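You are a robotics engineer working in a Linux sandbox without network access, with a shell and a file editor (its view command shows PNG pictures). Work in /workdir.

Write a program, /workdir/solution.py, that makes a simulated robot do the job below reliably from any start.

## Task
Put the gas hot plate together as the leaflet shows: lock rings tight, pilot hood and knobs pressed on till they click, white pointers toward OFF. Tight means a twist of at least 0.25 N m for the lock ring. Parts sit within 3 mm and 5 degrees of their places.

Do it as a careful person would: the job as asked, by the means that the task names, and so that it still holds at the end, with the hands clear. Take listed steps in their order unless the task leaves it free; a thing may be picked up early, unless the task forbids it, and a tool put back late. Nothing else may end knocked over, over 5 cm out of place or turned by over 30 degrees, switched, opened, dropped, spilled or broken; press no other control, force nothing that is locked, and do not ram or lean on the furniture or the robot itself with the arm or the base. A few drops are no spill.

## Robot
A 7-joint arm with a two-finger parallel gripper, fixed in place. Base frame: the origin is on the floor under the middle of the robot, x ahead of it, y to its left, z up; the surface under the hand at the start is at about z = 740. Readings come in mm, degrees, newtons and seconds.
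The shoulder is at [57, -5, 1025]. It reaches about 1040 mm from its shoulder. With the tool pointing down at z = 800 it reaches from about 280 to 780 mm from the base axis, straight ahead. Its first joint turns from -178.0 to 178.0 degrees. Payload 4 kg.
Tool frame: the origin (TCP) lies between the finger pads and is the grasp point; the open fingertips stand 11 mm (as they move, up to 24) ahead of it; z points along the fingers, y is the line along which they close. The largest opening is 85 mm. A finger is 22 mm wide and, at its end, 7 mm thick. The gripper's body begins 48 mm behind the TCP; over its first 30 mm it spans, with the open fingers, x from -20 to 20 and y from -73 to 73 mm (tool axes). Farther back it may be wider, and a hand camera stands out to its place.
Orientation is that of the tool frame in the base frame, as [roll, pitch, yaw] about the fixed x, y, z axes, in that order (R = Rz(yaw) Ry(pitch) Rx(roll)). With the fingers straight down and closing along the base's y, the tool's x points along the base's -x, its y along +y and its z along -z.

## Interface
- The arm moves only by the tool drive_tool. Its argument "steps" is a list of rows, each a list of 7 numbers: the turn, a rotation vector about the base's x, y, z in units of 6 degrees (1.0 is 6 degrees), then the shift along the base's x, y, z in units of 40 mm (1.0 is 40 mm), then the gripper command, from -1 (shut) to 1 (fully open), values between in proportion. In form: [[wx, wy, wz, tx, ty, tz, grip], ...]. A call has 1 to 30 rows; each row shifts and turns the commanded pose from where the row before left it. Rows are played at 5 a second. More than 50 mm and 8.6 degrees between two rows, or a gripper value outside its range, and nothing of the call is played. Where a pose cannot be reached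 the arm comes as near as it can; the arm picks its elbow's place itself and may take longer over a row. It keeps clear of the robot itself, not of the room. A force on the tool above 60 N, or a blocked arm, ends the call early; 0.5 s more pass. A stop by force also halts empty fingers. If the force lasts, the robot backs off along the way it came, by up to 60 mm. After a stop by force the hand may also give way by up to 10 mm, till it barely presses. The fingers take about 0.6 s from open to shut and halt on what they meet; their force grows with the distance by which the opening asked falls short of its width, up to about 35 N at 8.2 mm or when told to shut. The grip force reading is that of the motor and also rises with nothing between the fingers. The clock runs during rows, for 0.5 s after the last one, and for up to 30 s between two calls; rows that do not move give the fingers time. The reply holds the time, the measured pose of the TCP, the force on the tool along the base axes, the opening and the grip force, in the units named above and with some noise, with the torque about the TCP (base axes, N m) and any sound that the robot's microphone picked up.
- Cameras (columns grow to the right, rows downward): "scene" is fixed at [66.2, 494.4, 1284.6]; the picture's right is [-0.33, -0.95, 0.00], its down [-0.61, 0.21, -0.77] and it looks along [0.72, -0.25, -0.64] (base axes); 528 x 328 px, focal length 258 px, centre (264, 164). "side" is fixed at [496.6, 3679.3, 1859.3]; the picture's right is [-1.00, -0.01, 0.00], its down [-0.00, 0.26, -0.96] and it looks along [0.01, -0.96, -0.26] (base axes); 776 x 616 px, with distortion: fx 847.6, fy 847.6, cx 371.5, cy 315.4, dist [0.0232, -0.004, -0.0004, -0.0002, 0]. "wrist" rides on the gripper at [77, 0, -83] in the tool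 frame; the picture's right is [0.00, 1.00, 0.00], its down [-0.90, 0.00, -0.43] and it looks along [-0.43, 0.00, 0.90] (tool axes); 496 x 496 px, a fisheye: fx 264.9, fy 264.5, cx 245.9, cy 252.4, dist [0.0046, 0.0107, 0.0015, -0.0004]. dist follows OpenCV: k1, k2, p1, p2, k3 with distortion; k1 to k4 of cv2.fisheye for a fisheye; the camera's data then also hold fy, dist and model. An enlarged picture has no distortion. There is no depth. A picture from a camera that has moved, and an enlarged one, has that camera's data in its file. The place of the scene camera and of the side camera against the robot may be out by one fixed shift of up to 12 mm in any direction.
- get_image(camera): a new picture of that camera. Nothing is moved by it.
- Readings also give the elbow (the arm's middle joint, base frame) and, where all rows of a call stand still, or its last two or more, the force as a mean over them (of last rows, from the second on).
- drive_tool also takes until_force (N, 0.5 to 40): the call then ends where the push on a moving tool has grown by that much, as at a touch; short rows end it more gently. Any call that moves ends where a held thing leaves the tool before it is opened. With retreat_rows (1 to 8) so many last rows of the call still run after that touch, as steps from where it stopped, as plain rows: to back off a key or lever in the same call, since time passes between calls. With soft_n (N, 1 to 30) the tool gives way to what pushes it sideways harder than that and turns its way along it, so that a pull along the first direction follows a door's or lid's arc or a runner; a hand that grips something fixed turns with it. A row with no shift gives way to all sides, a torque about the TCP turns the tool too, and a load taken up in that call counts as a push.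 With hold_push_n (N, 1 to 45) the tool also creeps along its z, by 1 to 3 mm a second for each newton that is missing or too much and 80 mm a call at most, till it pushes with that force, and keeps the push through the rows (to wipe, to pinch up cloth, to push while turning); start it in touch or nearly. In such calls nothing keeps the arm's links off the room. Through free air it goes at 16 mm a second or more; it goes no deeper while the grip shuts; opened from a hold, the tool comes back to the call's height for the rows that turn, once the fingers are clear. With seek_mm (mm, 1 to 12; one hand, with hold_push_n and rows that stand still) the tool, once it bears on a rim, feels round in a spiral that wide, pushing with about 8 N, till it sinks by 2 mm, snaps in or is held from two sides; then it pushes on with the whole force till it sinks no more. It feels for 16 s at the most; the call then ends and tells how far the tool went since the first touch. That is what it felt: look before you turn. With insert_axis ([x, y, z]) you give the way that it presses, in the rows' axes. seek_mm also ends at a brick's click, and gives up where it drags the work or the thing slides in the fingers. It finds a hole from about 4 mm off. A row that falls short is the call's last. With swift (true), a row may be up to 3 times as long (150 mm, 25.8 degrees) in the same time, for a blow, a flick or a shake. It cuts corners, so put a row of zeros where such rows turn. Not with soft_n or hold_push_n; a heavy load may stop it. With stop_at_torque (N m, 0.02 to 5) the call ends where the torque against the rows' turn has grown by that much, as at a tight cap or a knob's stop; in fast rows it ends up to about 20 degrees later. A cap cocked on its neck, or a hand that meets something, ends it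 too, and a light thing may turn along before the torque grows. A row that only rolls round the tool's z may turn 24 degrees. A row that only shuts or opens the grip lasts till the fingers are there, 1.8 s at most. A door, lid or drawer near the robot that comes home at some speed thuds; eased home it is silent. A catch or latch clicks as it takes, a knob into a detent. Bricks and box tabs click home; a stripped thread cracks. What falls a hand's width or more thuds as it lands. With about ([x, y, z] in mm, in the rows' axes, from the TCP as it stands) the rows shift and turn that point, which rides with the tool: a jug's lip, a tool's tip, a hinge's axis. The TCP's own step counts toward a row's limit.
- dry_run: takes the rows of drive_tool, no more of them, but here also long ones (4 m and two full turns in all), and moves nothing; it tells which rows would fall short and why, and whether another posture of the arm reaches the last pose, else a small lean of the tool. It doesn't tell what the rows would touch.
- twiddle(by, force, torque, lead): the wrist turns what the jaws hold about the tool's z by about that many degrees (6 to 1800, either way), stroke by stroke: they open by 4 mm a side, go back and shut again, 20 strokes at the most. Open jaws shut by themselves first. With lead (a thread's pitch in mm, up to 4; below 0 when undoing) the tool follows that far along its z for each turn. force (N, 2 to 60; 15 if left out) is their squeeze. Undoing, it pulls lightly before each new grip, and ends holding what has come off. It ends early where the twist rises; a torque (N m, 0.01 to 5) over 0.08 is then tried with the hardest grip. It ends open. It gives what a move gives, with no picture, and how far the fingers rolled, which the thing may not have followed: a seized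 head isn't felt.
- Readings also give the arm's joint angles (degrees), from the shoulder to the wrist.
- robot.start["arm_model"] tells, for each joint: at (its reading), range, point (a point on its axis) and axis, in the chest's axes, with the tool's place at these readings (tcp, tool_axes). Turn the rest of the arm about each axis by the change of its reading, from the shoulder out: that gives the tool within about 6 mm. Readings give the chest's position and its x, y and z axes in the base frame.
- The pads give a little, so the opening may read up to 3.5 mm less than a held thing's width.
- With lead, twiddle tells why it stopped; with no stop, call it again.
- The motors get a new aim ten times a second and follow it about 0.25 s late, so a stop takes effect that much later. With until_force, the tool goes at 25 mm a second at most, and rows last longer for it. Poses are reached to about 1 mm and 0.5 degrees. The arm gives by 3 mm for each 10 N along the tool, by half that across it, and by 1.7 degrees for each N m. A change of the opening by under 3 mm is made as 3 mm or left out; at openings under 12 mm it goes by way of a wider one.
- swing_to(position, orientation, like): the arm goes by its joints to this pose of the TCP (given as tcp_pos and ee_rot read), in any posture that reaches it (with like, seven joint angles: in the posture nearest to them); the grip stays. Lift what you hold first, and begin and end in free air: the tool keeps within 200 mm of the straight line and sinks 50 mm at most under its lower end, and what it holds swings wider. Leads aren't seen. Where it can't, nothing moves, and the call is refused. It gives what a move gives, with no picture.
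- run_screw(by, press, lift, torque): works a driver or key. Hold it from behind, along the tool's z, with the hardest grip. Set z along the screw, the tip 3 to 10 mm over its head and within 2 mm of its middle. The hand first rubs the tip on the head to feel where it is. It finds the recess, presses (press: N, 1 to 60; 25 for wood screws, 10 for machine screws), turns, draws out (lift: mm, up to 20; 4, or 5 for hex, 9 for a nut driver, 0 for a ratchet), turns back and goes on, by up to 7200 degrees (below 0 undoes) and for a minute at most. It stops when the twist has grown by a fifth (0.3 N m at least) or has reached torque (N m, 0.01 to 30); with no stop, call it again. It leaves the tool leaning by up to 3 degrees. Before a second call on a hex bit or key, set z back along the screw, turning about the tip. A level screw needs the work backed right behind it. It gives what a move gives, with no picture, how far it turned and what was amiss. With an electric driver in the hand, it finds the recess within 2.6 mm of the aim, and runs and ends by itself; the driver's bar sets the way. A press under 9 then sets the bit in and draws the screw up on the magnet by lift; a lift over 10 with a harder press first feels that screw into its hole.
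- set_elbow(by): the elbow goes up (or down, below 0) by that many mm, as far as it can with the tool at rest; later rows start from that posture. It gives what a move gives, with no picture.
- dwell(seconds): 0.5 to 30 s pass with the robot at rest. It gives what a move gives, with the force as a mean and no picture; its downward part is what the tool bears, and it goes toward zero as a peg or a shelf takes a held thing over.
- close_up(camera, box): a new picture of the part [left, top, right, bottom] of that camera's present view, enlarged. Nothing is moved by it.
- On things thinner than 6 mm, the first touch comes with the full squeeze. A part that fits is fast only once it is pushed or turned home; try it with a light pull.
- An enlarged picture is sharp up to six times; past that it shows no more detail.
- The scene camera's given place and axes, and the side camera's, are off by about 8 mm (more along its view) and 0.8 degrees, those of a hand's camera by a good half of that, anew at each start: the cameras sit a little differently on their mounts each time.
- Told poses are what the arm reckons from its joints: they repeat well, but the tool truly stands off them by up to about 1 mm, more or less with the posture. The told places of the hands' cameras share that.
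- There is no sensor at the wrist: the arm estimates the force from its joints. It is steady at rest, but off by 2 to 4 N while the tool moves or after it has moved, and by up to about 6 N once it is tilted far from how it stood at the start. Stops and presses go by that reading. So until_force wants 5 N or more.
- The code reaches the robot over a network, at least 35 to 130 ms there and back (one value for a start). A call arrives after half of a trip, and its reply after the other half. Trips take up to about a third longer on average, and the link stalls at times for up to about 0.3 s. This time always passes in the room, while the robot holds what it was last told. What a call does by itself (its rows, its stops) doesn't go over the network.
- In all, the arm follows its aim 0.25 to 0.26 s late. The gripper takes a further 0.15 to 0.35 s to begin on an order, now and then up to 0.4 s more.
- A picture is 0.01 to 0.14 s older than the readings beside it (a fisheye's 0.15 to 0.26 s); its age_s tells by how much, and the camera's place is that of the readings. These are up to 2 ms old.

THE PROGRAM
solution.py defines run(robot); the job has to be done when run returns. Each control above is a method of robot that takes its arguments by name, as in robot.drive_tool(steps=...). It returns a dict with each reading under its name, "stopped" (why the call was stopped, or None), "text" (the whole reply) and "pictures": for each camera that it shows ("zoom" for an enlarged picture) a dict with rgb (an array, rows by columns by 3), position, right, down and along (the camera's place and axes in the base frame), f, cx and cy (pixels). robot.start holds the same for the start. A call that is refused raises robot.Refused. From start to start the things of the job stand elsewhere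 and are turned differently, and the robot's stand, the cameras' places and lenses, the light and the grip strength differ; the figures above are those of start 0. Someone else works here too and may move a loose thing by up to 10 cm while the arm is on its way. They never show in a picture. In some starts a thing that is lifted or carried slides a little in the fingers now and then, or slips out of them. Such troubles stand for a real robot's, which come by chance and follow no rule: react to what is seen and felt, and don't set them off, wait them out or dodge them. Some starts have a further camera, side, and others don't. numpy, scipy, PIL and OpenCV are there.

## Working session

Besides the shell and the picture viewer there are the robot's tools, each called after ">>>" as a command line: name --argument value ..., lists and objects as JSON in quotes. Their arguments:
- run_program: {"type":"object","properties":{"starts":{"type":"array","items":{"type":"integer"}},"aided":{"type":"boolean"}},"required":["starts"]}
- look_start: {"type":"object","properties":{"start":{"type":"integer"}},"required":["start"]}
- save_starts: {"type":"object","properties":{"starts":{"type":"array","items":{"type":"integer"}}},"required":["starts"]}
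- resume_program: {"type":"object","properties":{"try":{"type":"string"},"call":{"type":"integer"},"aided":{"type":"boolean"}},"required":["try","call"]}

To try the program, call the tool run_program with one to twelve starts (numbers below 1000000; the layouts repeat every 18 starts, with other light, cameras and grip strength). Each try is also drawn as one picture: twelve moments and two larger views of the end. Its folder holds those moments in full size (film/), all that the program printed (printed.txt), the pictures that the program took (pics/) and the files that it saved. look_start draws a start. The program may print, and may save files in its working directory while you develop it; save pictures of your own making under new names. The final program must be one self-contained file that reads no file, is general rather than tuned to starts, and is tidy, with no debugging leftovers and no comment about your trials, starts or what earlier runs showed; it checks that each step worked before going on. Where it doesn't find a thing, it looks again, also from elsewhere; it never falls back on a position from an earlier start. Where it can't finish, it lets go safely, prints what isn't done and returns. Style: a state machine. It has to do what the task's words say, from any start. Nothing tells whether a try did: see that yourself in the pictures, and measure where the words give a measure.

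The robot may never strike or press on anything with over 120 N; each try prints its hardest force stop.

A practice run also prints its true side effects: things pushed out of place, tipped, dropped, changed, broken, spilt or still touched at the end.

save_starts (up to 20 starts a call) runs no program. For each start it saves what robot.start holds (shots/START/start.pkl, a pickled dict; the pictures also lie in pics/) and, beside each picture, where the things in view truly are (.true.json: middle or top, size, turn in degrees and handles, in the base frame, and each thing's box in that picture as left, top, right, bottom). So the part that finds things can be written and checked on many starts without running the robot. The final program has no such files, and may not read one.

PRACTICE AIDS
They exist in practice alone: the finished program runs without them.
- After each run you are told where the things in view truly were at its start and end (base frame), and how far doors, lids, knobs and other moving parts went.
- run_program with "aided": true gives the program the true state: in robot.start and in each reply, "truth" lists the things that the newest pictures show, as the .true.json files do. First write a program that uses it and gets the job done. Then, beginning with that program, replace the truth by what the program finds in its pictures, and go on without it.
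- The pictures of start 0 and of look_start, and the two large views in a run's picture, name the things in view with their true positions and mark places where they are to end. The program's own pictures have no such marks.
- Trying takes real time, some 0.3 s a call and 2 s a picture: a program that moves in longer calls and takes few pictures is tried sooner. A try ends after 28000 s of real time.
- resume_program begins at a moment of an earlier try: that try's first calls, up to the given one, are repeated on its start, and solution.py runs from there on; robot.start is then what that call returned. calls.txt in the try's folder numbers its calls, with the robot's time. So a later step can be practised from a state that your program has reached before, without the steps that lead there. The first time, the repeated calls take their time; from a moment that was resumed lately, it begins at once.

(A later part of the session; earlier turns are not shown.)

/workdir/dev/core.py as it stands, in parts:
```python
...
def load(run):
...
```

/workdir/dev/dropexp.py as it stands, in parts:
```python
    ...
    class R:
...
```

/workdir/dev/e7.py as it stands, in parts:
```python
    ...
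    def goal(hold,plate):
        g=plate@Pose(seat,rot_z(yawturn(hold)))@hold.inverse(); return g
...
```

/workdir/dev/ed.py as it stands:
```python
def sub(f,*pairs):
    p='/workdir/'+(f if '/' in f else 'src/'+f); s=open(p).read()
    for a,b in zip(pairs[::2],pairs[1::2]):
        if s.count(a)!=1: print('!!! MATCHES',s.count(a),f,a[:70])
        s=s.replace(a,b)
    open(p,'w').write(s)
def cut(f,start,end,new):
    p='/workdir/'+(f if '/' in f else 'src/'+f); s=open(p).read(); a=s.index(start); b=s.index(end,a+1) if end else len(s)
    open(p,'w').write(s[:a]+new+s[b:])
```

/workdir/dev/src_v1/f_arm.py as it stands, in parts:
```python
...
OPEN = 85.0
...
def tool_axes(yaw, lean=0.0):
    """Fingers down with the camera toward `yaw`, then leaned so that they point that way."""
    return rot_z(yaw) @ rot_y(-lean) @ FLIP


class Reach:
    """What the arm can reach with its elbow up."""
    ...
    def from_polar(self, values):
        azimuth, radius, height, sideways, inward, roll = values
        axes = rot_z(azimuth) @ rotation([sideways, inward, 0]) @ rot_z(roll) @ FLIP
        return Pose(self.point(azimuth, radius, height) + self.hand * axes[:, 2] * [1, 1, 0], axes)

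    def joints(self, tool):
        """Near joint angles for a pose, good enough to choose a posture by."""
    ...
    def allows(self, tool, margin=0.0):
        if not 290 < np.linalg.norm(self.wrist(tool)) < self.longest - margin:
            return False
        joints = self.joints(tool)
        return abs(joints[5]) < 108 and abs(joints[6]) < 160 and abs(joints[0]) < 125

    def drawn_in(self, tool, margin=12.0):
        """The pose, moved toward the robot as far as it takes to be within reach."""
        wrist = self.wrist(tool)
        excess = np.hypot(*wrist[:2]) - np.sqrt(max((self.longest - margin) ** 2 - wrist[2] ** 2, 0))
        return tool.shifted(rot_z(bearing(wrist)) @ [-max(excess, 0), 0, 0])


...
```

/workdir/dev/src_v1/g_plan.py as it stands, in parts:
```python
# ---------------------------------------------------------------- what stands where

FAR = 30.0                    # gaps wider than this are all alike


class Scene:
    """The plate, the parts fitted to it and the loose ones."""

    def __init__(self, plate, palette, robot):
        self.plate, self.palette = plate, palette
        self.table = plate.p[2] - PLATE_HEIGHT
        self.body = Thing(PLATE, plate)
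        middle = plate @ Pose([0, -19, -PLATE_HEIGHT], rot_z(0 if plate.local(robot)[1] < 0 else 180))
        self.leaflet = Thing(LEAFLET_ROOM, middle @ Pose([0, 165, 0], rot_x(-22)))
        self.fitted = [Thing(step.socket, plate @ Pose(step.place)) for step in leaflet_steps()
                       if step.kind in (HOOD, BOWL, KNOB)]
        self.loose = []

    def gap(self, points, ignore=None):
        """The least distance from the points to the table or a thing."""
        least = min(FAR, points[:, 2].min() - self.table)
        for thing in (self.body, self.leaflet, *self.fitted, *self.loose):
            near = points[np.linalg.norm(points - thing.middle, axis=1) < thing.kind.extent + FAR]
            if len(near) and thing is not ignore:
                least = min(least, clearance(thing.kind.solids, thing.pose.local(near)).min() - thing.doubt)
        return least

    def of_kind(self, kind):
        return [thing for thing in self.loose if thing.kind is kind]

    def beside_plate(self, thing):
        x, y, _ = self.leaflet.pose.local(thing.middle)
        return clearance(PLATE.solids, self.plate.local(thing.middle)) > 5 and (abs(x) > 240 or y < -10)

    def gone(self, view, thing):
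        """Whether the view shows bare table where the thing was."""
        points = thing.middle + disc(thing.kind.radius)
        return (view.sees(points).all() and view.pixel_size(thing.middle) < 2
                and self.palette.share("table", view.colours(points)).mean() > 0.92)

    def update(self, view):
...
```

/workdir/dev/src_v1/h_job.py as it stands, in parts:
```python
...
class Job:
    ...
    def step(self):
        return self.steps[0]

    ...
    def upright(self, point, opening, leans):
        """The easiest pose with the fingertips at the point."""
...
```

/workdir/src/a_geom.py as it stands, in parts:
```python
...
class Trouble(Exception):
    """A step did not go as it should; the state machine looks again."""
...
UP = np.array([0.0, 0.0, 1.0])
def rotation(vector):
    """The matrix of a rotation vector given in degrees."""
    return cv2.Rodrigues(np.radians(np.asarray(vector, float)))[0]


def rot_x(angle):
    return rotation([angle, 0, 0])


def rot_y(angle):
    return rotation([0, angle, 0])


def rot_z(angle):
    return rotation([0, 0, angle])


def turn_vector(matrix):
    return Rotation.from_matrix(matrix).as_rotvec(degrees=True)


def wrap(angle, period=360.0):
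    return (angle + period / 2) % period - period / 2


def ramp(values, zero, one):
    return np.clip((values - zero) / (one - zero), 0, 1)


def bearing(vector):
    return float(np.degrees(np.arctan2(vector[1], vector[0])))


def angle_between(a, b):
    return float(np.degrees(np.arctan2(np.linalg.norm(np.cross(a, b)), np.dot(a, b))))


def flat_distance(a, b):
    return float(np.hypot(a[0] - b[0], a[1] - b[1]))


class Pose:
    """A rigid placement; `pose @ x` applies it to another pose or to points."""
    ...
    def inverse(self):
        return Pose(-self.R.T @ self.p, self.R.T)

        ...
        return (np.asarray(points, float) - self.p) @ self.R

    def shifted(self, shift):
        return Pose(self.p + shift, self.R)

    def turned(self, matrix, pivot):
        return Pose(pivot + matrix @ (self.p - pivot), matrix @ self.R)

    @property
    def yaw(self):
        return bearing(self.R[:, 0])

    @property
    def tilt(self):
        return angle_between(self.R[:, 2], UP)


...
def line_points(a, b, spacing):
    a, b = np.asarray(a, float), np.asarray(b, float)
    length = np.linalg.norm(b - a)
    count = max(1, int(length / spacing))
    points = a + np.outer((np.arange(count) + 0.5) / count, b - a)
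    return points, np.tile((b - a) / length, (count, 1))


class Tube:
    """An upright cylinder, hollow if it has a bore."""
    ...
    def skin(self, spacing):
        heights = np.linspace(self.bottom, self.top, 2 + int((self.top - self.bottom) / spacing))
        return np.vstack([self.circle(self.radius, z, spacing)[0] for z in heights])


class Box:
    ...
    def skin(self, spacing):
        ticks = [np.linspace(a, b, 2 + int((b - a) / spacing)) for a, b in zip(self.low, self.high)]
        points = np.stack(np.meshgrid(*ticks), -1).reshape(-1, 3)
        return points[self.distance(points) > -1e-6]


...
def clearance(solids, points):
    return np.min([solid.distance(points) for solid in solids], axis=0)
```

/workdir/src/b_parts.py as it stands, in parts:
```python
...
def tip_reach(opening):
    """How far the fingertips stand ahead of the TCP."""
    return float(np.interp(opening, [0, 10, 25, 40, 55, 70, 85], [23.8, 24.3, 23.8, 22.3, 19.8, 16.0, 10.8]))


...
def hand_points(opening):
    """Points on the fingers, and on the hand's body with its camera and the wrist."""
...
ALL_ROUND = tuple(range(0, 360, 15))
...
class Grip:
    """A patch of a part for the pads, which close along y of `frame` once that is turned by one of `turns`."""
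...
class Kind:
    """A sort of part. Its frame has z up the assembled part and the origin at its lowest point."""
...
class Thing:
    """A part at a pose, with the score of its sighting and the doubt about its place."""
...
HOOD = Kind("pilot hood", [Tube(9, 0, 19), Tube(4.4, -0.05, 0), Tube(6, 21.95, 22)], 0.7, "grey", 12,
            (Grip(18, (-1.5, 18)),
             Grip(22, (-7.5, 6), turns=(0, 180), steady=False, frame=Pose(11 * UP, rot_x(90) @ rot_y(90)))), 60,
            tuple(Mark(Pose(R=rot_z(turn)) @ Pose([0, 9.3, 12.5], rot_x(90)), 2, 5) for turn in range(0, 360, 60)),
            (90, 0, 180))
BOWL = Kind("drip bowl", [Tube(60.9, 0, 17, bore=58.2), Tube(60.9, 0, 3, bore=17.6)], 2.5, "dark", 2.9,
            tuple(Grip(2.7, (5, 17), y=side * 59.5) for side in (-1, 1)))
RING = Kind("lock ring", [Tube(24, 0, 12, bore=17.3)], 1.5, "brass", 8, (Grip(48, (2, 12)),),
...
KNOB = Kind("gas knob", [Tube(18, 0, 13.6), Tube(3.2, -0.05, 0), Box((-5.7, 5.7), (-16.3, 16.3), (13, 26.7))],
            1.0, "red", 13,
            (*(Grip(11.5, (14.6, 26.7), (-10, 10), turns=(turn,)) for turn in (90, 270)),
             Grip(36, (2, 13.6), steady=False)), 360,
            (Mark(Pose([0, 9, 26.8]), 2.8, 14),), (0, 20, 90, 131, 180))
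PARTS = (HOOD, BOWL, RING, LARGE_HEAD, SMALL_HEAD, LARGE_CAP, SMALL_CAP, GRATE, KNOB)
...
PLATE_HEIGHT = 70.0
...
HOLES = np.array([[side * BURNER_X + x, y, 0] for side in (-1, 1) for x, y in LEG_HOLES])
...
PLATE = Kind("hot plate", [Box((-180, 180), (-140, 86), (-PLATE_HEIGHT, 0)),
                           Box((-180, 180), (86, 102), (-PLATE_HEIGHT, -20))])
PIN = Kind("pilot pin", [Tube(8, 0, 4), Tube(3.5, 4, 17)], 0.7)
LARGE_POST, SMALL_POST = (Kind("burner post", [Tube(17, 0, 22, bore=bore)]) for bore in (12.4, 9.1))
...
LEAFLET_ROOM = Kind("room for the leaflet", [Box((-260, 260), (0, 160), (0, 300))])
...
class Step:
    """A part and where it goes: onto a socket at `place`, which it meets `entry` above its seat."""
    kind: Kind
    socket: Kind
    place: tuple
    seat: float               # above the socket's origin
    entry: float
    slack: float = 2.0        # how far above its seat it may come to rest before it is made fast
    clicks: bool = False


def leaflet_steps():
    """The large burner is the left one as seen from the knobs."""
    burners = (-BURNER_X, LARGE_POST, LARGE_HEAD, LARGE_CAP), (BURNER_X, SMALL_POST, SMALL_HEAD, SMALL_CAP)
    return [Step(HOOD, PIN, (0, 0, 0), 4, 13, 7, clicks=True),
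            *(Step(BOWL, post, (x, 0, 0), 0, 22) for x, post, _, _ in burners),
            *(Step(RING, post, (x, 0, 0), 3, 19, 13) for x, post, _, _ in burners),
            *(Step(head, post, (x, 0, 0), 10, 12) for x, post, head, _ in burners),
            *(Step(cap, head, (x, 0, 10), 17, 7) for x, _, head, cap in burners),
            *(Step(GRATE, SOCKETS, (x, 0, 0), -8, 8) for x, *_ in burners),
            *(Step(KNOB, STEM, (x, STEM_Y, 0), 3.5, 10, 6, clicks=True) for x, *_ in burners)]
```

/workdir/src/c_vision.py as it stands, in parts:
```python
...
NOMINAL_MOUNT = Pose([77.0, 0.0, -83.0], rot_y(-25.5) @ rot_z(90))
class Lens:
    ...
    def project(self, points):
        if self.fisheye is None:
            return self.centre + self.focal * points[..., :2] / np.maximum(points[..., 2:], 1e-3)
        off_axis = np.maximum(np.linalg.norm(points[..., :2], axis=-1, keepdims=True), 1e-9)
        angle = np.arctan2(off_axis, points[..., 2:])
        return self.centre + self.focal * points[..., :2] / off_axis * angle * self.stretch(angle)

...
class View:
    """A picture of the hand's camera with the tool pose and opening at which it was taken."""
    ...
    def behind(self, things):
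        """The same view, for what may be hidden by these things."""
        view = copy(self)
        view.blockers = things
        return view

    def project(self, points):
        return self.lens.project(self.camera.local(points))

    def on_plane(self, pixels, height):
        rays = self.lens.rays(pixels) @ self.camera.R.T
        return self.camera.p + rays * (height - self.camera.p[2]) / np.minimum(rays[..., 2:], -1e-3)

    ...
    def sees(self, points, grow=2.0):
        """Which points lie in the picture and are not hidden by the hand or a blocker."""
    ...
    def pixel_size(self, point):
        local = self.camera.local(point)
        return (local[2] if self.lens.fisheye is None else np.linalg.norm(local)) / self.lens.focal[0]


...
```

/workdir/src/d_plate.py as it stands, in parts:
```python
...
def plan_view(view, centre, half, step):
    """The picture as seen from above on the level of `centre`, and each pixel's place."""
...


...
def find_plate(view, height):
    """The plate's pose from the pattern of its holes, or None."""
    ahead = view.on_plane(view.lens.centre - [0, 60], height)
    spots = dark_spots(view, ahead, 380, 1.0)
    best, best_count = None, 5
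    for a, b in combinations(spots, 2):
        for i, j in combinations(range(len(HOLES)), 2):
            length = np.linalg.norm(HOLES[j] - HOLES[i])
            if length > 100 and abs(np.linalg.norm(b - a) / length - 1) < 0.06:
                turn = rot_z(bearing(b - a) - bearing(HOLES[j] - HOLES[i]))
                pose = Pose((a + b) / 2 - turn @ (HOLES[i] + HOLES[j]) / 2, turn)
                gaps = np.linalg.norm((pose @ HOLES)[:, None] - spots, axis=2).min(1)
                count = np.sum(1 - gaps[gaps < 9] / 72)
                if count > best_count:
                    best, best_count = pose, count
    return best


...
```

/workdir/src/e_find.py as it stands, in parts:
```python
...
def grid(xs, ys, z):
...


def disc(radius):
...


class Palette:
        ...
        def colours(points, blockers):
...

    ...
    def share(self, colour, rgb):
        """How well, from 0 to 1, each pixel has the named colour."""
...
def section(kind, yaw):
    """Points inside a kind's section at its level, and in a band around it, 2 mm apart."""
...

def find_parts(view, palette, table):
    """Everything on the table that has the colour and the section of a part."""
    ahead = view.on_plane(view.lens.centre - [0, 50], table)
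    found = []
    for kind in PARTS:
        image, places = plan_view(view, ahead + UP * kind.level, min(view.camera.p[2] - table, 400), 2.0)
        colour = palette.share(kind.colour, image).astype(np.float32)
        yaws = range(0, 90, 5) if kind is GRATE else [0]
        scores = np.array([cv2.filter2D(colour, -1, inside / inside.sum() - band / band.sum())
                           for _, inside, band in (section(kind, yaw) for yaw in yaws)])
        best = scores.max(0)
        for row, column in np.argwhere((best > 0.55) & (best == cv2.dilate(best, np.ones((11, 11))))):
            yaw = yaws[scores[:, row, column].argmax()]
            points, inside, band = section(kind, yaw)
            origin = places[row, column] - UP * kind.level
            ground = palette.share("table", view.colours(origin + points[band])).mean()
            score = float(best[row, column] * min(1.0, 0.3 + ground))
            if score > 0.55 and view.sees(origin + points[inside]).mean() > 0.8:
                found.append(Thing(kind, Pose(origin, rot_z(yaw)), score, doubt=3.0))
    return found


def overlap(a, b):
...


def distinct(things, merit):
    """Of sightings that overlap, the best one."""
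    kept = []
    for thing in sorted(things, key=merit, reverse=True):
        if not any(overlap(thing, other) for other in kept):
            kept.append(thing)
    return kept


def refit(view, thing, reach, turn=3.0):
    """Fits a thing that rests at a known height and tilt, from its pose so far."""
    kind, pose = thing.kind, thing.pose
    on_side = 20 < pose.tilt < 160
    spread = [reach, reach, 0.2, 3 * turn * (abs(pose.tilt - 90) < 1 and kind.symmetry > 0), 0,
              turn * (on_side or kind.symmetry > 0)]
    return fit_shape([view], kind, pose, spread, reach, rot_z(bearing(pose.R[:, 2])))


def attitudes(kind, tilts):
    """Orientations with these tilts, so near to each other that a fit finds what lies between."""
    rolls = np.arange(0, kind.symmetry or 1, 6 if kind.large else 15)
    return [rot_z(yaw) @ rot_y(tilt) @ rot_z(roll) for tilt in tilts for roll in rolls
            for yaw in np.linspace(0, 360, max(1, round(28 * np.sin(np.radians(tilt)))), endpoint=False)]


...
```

```bash
cd /workdir; python3 - <<'E'
import sys; sys.path.insert(0,'dev')
from ed import *
sub('a_geom.py','''    @property
    def yaw(self):''','''    def turn_to(self, other):
        return turn_vector(other.R @ self.R.T)

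    def toward(self, other, share):
        return Pose(self.p + share * (other.p - self.p), rotation(share * self.turn_to(other)) @ self.R)

    @property
    def yaw(self):''','''def flat_distance(a, b):''','''def length(vector):
    return float(np.linalg.norm(vector))


def flat_distance(a, b):''')
sub('b_parts.py','''            tuple(Grip(2.7, (5, 17), y=side * 59.5) for side in (-1, 1)))''','''            tuple(Grip(2.7, (5, 17), y=side * 59.5) for side in (-1, 1)), tilts=tuple(range(0, 91, 10)))''',
'PIN = Kind("pilot pin", [Tube(8, 0, 4), Tube(3.5, 4, 17)], 0.7)','PIN = Kind("pilot pin", [Tube(8, 0, 4), Tube(3.5, 4, 17)], 0.7)')
sub('d_plate.py','length = np.linalg.norm(HOLES[j] - HOLES[i])\n            if length > 100 and abs(np.linalg.norm(b - a) / length - 1) < 0.06:','span = length(HOLES[j] - HOLES[i])\n            if span > 100 and abs(length(b - a) / span - 1) < 0.06:')
sub('a_geom.py','''    length = np.linalg.norm(b - a)
    count = max(1, int(length / spacing))''','''    count = max(1, int(length(b - a) / spacing))''','(b - a) / length, ','(b - a) / length(b - a), ')

sub('e_find.py','def find_parts(view, palette, table):\n    """Everything on the table that has the colour and the section of a part."""','def find_parts(view, kinds, palette, table):\n    """Everything on the table that has the colour and the section of one of the kinds."""','for kind in PARTS:','for kind in kinds:')
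cut('e_find.py','def distinct(','def refit(','''def distinct(things, merit):
    """Of sightings that overlap, the best one; but a small one does not oust a much larger one."""
    kept = []
    for thing in sorted(things, key=merit, reverse=True):
        if not any(overlap(thing, other) and thing.kind.radius < 2 * other.kind.radius for other in kept):
            kept.append(thing)
    return kept


def arrivals(before, now, kind, palette, level):
    """Pixels, with scores, at which something as large as a kind has come into a view that was taken twice."""
    ahead = now.on_plane(now.lens.centre - [0, 50], level)
    (old, _), (new, places) = (plan_view(view, ahead, 1.5 * (now.camera.p[2] - level), 1.0) for view in (before, now))
    old, new = (cv2.GaussianBlur(image, (0, 0), 1.0) for image in (old, new))
    change = np.maximum(new - cv2.dilate(old, None), cv2.erode(old, None) - new).max(2)
    weight = (ramp(change, 4, 12) * (1 - palette.share("table", new)) * (0.5 + palette.share(kind.colour, new) / 2)
              * now.sees(places.reshape(-1, 3), 5).reshape(change.shape))
    kernel = cv2.getStructuringElement(cv2.MORPH_ELLIPSE, (2 * int(kind.extent) + 1,) * 2)
    scores = cv2.filter2D(weight, -1, kernel / section(kind, 0)[1].sum() / 4, borderType=cv2.BORDER_CONSTANT)
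    peaks = (scores > 0.2) & (scores == cv2.dilate(scores, np.ones_like(kernel)))
    return list(zip(now.project(places[peaks]), scores[peaks]))


''')

cut('f_arm.py','    def drawn_in(',None,'''    def drawn_in(self, tool, margin):
        """The pose, moved toward the robot as far as it takes to be within reach."""
        wrist = self.wrist(tool)
        excess = np.hypot(*wrist[:2]) - np.sqrt(max((self.longest - margin) ** 2 - wrist[2] ** 2, 0))
        return tool.shifted(rot_z(bearing(wrist)) @ [-max(excess, 0), 0, 0])


def eased(count):
    """Shares of a way in steps of 1 / count at most, which start and end slowly."""
    speeds = np.r_[1 / 3, 2 / 3, np.ones(max(count - 2, 0)), 2 / 3, 1 / 3] if count > 1 else np.ones(1)
    return np.cumsum(speeds) / speeds.sum()


def pace(start, end, step):
    """How many rows it takes from one pose to another."""
    return max(length(end.p - start.p) / step, length(start.turn_to(end)) / 7, 1e-6)


class Arm:
    """The robot's controls in terms of poses. `aim` is the commanded pose, `tool` the measured one."""

    def __init__(self, robot):
        self.robot, self.reply = robot, robot.start
        self.reach = Reach(robot.start)
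        self.aim = self.tool
        self.asked = min(OPEN, self.opening)
        self.mount = NOMINAL_MOUNT
        self.lens = None
        self.still = True
        self.heard = ""
        self.hold = None          # the pose, in the tool frame, of the part that is held

    @property
    def tool(self):
        return Pose(self.reply["tcp_pos"], Rotation.from_euler("xyz", self.reply["ee_rot"], degrees=True).as_matrix())

    @property
    def opening(self):
        return float(self.reply["width"])

    @property
    def force(self):
        return np.array(self.reply["ft_force"], float)

    @property
    def lost_hold(self):
        return self.hold is not None and self.opening < 1.0

    @property
    def polar(self):
        """The aim in polar terms, with the roll on the side on which the last joint stands."""
        values, last = self.reach.polar(self.aim), self.reply["joint angles"][6]
        return np.r_[values[:5], last + wrap(values[5] - last)]

    @property
    def contorted(self):
        return abs(self.reply["joint angles"][2]) > 60

    def call(self, control, **arguments):
        try:
            self.reply = getattr(self.robot, control)(**arguments)
        except self.robot.Refused as refusal:
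            self.aim = self.tool
            raise Trouble(f"{control} was refused ({refusal})") from refusal
        self.heard += self.reply["text"]
        self.still = control == "dwell"
        return self.reply["stopped"]

    def play(self, poses, **options):
        """Drives through the poses; returns whether a touch that was asked for ended the move."""
        for first in range(0, len(poses), 30):
            rows, before = [], self.aim
            for pose in poses[first:first + 30]:
                row = [*self.aim.turn_to(pose) / 6, *(pose.p - self.aim.p) / 40, self.asked / 42.5 - 1]
                rows.append([float(value) for value in row])
                self.aim = pose
            stopped = self.call("drive_tool", steps=rows, **options)
            if self.lost_hold or (stopped and "row's line" not in stopped):
                self.aim = self.tool
                raise Trouble("the part has slipped from the fingers" if self.lost_hold else stopped)
            if stopped:
                way = self.aim.p - before.p
                self.aim = before.toward(self.aim, (self.tool.p - before.p) @ way / max(way @ way, 1e-9))
                return True
        return False

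    def arrive(self, goal):
        if length(self.tool.p - goal.p) > 5:
            self.rest()
        if length(self.tool.p - goal.p) > 8:
            self.aim = self.tool
            raise Trouble("the arm fell short")

    def follow(self, way, step):
        """A move through free air along a list of poses."""
        way = [self.aim, *way]
        paces = np.cumsum([0, *(pace(a, b, step) for a, b in zip(way, way[1:]))])
        marks = np.interp(eased(int(paces[-1]) + 1) * paces[-1], paces, range(len(way))) - 1e-9
        self.play([way[int(mark)].toward(way[int(mark) + 1], mark % 1) for mark in marks])
        self.arrive(way[-1])

    def move(self, goal, step=25.0):
        self.follow([goal], step)

    def arc(self, goal):
        """A move through free air around the robot that keeps the last joint off its stops."""
        stations = np.linspace(self.polar, self.reach.polar(goal), 21)
        self.follow([self.reach.drawn_in(self.reach.from_polar(station), 12) for station in stations], 32)

    def feel(self, goal, step, force):
        """A straight move that ends at a touch; returns whether there was one."""
        shares = np.linspace(0, 1, int(pace(self.aim, goal, step)) + 2)[1:]
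        return self.play([self.aim.toward(goal, share) for share in shares], until_force=force)

    def settle(self, goal):
        """A move after which the measured place is corrected across the table."""
        self.move(goal)
        for _ in range(3):
            miss = (goal.p - self.tool.p) * [1, 1, 0]
            if length(miss) > 0.45:
                self.move(self.aim.shifted(0.55 * miss))

    def swing(self, goal):
        """A move by the joints into the plain posture; it needs much free air."""
        euler = Rotation.from_matrix(goal.R).as_euler("xyz", degrees=True)
        self.call("swing_to", position=goal.p.tolist(), orientation=euler.tolist(),
                  like=self.reach.joints(goal).tolist())
        self.aim = goal
        self.arrive(goal)

    def push(self, force):
        """Pushes straight down from a light touch, till something clicks or the force is reached."""
        level = self.aim.p[2]
        while "snap" not in self.heard and self.force[2] < force and level - self.aim.p[2] < 1.3 * force:
            give = 0.15 * (self.force - np.clip(self.force, -5, 5)) * [1, 1, 0]
            depth = np.clip((force - self.force[2]) / 6, 1.4, 2.6)
            self.play([self.aim.shifted(share * (give - depth * UP)) for share in (0.5, 1)])
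        self.move(self.aim.shifted((self.tool.p[2] - self.aim.p[2]) * UP), 10)

    def grip(self, opening):
        self.asked = float(np.clip(opening, 0, OPEN))
        self.play([self.aim])

    def rest(self):
        if not self.still:
            self.call("dwell", seconds=0.5)

    def aimed_at(self, point, distance, axes):
        """The pose with these axes from which the camera sees the point above the fingers."""
        sight = axes @ self.mount.R @ rot_x(9) @ UP
        return Pose(point - distance * sight - axes @ self.mount.p, axes)

    def picture(self, control, name, **arguments):
        reply = getattr(self.robot, control)(camera="wrist", **arguments)
        return View(reply["pictures"][name], self.tool, self.opening, self.mount)

    def look(self):
        self.rest()
        view = self.picture("get_image", "wrist")
        self.lens = view.lens
        return view

    def zoom(self, points, margin):
        """An enlarged picture of the points and what lies within `margin` of them."""
        self.rest()
        local = (self.tool @ self.mount).local(points)
        pixels = self.lens.project(np.vstack([local + margin * side * axis for side in (-1, 1) for axis in np.eye(3)]))
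        size = 2 * self.lens.centre.mean()
        low, high = np.clip(pixels.min(0), 0, size - 50), np.clip(pixels.max(0), 40, size - 12)
        return self.picture("close_up", "zoom", box=[int(v) for v in (*low, *np.maximum(high, low + 30))])


''')
open('src/g_plan.py','w').write('''# ---------------------------------------------------------------- what stands where

FAR = 30.0                    # gaps wider than this are all alike


class Scene:
    """The plate, the parts fitted to it and the loose ones."""

    def __init__(self, plate, palette, robot):
        self.plate, self.palette = plate, palette
        self.table = plate.p[2] - PLATE_HEIGHT
        self.body = Thing(PLATE, plate)
        middle = plate @ Pose([0, -19, -PLATE_HEIGHT], rot_z(0 if plate.local(robot)[1] < 0 else 180))
        self.leaflet = Thing(LEAFLET_ROOM, middle @ Pose([0, 165, 0], rot_x(-22)))
        self.fitted = [Thing(step.socket, plate @ Pose(step.place)) for step in leaflet_steps()
                       if step.kind in (HOOD, BOWL, KNOB)]
        self.loose = []
        self.mistaken = []        # sightings that proved false from close by
        self.spots = []           # places where there is known to be table

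    def gap(self, points):
        """The least distance from the points to the table or a thing."""
        least = min(FAR, points[:, 2].min() - self.table)
        for thing in (self.body, self.leaflet, *self.fitted, *self.loose):
            near = points[np.linalg.norm(points - thing.middle, axis=1) < thing.kind.extent + FAR]
            if len(near):
                least = min(least, clearance(thing.kind.solids, thing.pose.local(near)).min() - thing.doubt)
        return least

    def of_kind(self, kind):
        return [thing for thing in self.loose if thing.kind is kind]

    def plate_distance(self, point):
        """How far the point is from the plate as seen from above; below 0 over it."""
        x, y, _ = self.plate.local(point)
        return max(abs(x) - 180, y - 86, -140 - y)

    def levels(self, thing):
        """The heights of the surfaces on which a thing may have come to rest."""
        distance = self.plate_distance(thing.middle)
        return ([self.table] * (distance > -thing.kind.extent - 20)
                + [self.plate.p[2]] * (distance < thing.kind.extent / 2))

    def surface_point(self, view, pixel, height):
        """What shows at a pixel, if it lies at that height over the plate or the table."""
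        point = view.on_plane(pixel, self.plate.p[2] + height)
        return point if self.plate_distance(point) < 0 else view.on_plane(pixel, self.table + height)

    def hazard(self, point):
        """How bad it would be for a part to fall here."""
        outline = np.vstack([self.body.skin[::50], *self.spots])[:, :2].astype(np.float32)
        beyond = -cv2.pointPolygonTest(cv2.convexHull(outline), point[:2].tolist(), True)
        return 8 * ramp(beyond, -10, 30) + sum(thing.kind.top / 20 for thing in self.loose
                                               if flat_distance(thing.middle, point) < thing.kind.extent + 20)

    def plausible(self, thing):
        x, y, _ = self.leaflet.pose.local(thing.middle)
        return (self.plate_distance(thing.middle) > 5 and (abs(x) > 240 or y < -10)
                and not any(other.kind is thing.kind and overlap(thing, other) for other in self.mistaken))

    def gone(self, view, thing):
        """Whether the view shows bare table where the thing was."""
        points = thing.middle + disc(thing.kind.radius)
        return (view.sees(points).all() and view.pixel_size(thing.middle) < 2
                and self.palette.share("table", view.colours(points)).mean() > 0.92)

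    def update(self, view, kinds):
        """Takes in what a picture shows of the loose parts of these kinds."""
        view = view.behind([self.body, *self.fitted])
        seen = [thing for thing in find_parts(view, kinds, self.palette, self.table) if self.plausible(thing)]
        known = [thing for thing in self.loose if thing.kind in kinds and not self.gone(view, thing)]
        self.loose = distinct(seen + known, lambda thing: thing.score + 0.15 * (thing in seen))
        self.spots += [thing.middle for thing in self.loose if thing in seen and thing.score > 0.8
                       and all(flat_distance(thing.middle, spot) > 40 for spot in self.spots)]

    def enter(self, part):
        """Takes in a part that was made out from close by, in place of the sightings that it gave rise to."""
        self.loose = [thing for thing in self.loose if thing.kind.colour != part.kind.colour
                      or thing.kind.radius > 1.5 * part.kind.radius
                      or flat_distance(thing.middle, part.middle) > part.kind.radius] + [part]


# ---------------------------------------------------------------- planning grasps and ways

SPARE = 16.0                  # by how much the jaws open wider than a part
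FLOOR = 40.0                  # ways stay this high over the table, above any small part that was moved
PITCHES = sorted(range(-180, 180, 5), key=abs)
PAD_SPOTS = np.array([[x, 0, z] for x in range(-10, 11) for z in np.arange(-22, 4, 0.5)])


def grasp(thing, grip, turn, pitch):
    """The tool pose whose pads cover most of a grip's patch, and the share that they cover."""
    frame, axes = thing.pose @ grip.frame @ Pose(R=rot_z(turn)), tool_axes(0, pitch)
    centre = np.array([np.mean(grip.xs), grip.y, np.mean(grip.zs)])
    patch = (grid(np.unique(np.linspace(*grip.xs, 5)), [grip.y], 0)[:, None]
             + np.outer(np.linspace(*grip.zs, 8), UP)).reshape(-1, 3)
    on_pad = PAD_SPOTS[:, None] + (patch - centre) @ axes
    cover = ramp(np.minimum(11 - np.abs(on_pad[..., 0]), -on_pad[..., 2]), -1, 2).mean(1)
    corners = centre + (np.array([[-11, 0, 0], [11, 0, 0]]) - PAD_SPOTS[:, None]) @ axes.T
    cover *= np.all((corners[..., 2] > grip.zs[0] - 0.3)
                    & ((frame @ corners)[..., 2] > thing.skin[:, 2].min() + 1.5), axis=1)
    best = np.argmax(cover - 0.003 * np.abs(PAD_SPOTS[:, 0]))
    return frame @ Pose(centre - axes @ (PAD_SPOTS[best] + tip_reach(grip.width) * UP), axes), cover[best]


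@dataclass
class Plan:
    """How to hold a part (`hold` is its pose in the tool frame), whence to come at it and where to put it."""
    cost: float
    grip: Grip
    hold: Pose
    approach: np.ndarray
    target: Pose
    aside: bool = False       # whether the part is only put down elsewhere


class Planner:
    """Chooses tool poses that the arm reaches with ease and that keep the hand clear."""

    def __init__(self, scene, reach):
        self.scene, self.reach = scene, reach
        self.failed = []

    def strain(self, tool):
        lean = angle_between(-UP, tool.R[:, 2])
        if lean > 66 or not (self.reach.allows(tool, 3) and self.reach.allows(tool.shifted(22 * UP))):
            return np.inf
        *_, sideways, _, roll = self.reach.polar(tool)
        stretch = ramp(self.reach.longest - length(self.reach.wrist(tool)), 36, 3)
        repeats = sum(length(tool.p - pose.p) < 25 and length(tool.turn_to(pose)) < 18 for pose in self.failed)
        return (lean / 20) ** 2 + (sideways / 30) ** 2 + (roll / 110) ** 4 + 8 * stretch ** 2 + 3 * repeats

    def crowding(self, tool, opening):
        fingers, body = (tool @ points for points in hand_points(round(opening)))
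        body_gap = self.scene.gap(body)
        finger_gap = self.scene.gap(fingers + UP) if body_gap > 5 else 0
        return np.inf if finger_gap < 1.5 else 4 * ramp(body_gap, 18, 5) ** 2 + 3 * ramp(finger_gap, 2.5, 1.5)

    def easiest(self, tools, opening, bound=np.inf):
        """The cost and the index of the best of the poses; the index is None if none is below the bound."""
        strains, best = [self.strain(tool) for tool in tools], None
        for index in np.argsort(strains):
            if strains[index] >= bound:
                break
            cost = strains[index] + self.crowding(tools[index], opening)
            if cost < bound:
                bound, best = cost, index
        return bound, best

    def approach(self, part, tool, opening):
        """A direction from which the open hand gets to a grasp without meeting anything, or None."""
        fingers, body = hand_points(round(opening))
        for way in UP, -tool.R[:, 2]:
            points = np.vstack([tool.shifted(back * way) @ np.vstack([fingers, body]) for back in (0, 12, 26, 45)])
            if clearance(part.kind.solids, part.pose.local(points)).min() > 0 and self.scene.gap(points + UP) > 1:
                return way
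        return None

    def carry(self, part, grips, targets):
        """The best way to take a part and to put it at one of the targets, or None."""
        best, bound = None, np.inf
        for pitch, grip in product(PITCHES, grips):
            opening = grip.width + SPARE
            turns = [turn for turn in grip.turns
                     if (axes := part.pose.R @ grip.frame.R @ tool_axes(turn, pitch))[2, 2] < -0.4
                     and abs(axes[2, 1]) < 0.25 and (angle_between(-UP, axes[:, 2]) / 20) ** 2 < bound]
            tools, covers = zip(*(grasp(part, grip, turn, pitch) for turn in turns)) if turns else ((), [0])
            if min(covers) < 0.3:
                continue
            cost = 4 * (1 - min(covers)) + 2 * (not grip.steady)
            taking, pick = self.easiest(tools, opening, bound - cost)
            if pick is None:
                continue
            hold = tools[pick].inverse() @ part.pose
            level = [target for target in targets if abs(target.R[2] @ hold.R[1]) < 0.1]
            putting, put = self.easiest([target @ hold.inverse() for target in level], opening, bound - cost - taking)
            if put is not None and (approach := self.approach(part, tools[pick], opening)) is not None:
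                bound = cost + taking + putting
                best = Plan(bound, grip, hold, approach, level[put])
        return best

    def fitting(self, part, step):
        seats = [self.scene.plate @ Pose(step.place + step.seat * UP, rot_z(turn)) for turn in step.turns]
        return self.carry(part, [grip for grip in part.kind.grips if grip.steady], seats)

    def free_spots(self, kind):
        """The roomiest places on the table."""
        spots = [(a + b) / 2 * [1, 1, 0] + self.scene.table * UP
                 for a, b in combinations_with_replacement(self.scene.spots, 2)]
        spots = [spot for spot in spots if self.scene.gap(disc(1.2 * kind.radius) + spot + 12 * UP) > 8]
        spots.sort(key=lambda spot: abs(flat_distance(spot, self.reach.shoulder) - 540) / 50
                   - min(12, self.scene.gap(disc(kind.extent + 35) + spot + 12 * UP)))
        return spots[:8]

    def detour(self, part, step):
        """A way to put the part down where it can be fitted from, or else nearer to upright."""
        kind = part.kind
        tilts = [kind.tilts[0], *(tilt for tilt in (45, 70, 90) if tilt < part.pose.tilt - 15)]
        for tilt, spot in product(tilts, self.free_spots(kind)):
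            middle = spot - UP * ((kind.skin - kind.middle) @ rot_y(tilt)[2]).min()
            poses = [Pose(middle, rot_z(yaw) @ rot_y(tilt)) @ Pose(-kind.middle) for yaw in range(0, 360, 30)]
            if tilt == kind.tilts[0] and kind.symmetry:
                plans = [self.fitting(Thing(kind, pose), step) for pose in poses]
                least = min((plan.cost for plan in plans if plan), default=0)
                poses = [pose for pose, plan in zip(poses, plans) if plan and plan.cost < least + 3]
            targets = [pose @ Pose(R=rot_z(roll)) for pose in poses for roll in (ALL_ROUND if tilt else [0])]
            plan = self.carry(part, kind.grips, targets)
            if plan:
                return replace(plan, aside=True)
        return None

    def plan(self, part, step, due):
        """How to fit the part if it is due, or else how to put it aside; None if it cannot be taken."""
        self.scene.loose.remove(part)
        plan = (self.fitting(part, step) if due else None) or self.detour(part, step)
        self.scene.loose.append(part)
        return plan

    def lifted(self, stations, points, margin):
        """Poses at the stations, raised as far as it takes to keep the points clear; None if that cannot be."""
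        def pose(station, height):
            return self.reach.drawn_in(self.reach.from_polar([*station[:2], height, *station[3:]]), margin)

        def clear(station, height):
            placed = pose(station, height) @ points
            return placed[:, 2].min() > self.scene.table + FLOOR and self.scene.gap(placed) > 16

        heights = np.arange(min(stations[0, 2], stations[-1, 2]), self.scene.table + 450, 10)
        least = np.array([next((height for height in heights if clear(station, height)), np.inf)
                          for station in stations])
        if np.isinf(least).any():
            return None
        least[[0, -1]] = np.maximum(least[[0, -1]], stations[[0, -1], 2])
        places = np.array([pose(station, station[2]).p[:2] for station in stations])
        along = np.cumsum([0, *np.linalg.norm(np.diff(places, axis=0), axis=1)])
        heights = (least - np.maximum(np.abs(along - along[:, None]) - 20, 0)).max(1)
        if all(map(clear, stations, heights)):
            return list(map(pose, stations, heights))
        return None

    def crossing(self, start, goal, opening, load):
        """Poses from above the start to above the goal; a load goes low and, if it can, over bare table."""
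        points = np.vstack([*hand_points(round(opening)), load])
        line, ways = np.linspace(start, self.reach.polar(goal), 21), []
        for inward in (0, 60, 130):
            stations = line - np.outer(np.sin(np.linspace(0, np.pi, len(line))), [0, inward, 0, 0, 0, 0])
            way = self.lifted(stations, points, 22 if len(load) else 12)
            if way and not len(load):
                return way
            if way and all(map(self.reach.allows, way)):
                ways.append(way)
        if not ways:
            raise Trouble("no clear way was found")
        return min(ways, key=lambda way: sum(length(b.p - a.p) * (1 + self.scene.hazard(a @ load.mean(0)))
                                             for a, b in zip(way, way[1:])))


''')
sub('b_parts.py','''    clicks: bool = False

''','''    clicks: bool = False
    turns: tuple = ALL_ROUND  # the ways round that the part may go on

''','(x, 0, 0), -8, 8) for','(x, 0, 0), -8, 8, turns=(0, 90, 180, 270)) for','3.5, 10, 6, clicks=True)','3.5, 10, 6, clicks=True, turns=(0,))')
E
grep -n "KNOB_POINTER\|^PARTS" src/*.py
```

```text
src/b_parts.py:137:PARTS = (HOOD, BOWL, RING, LARGE_HEAD, SMALL_HEAD, LARGE_CAP, SMALL_CAP, GRATE, KNOB)
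```

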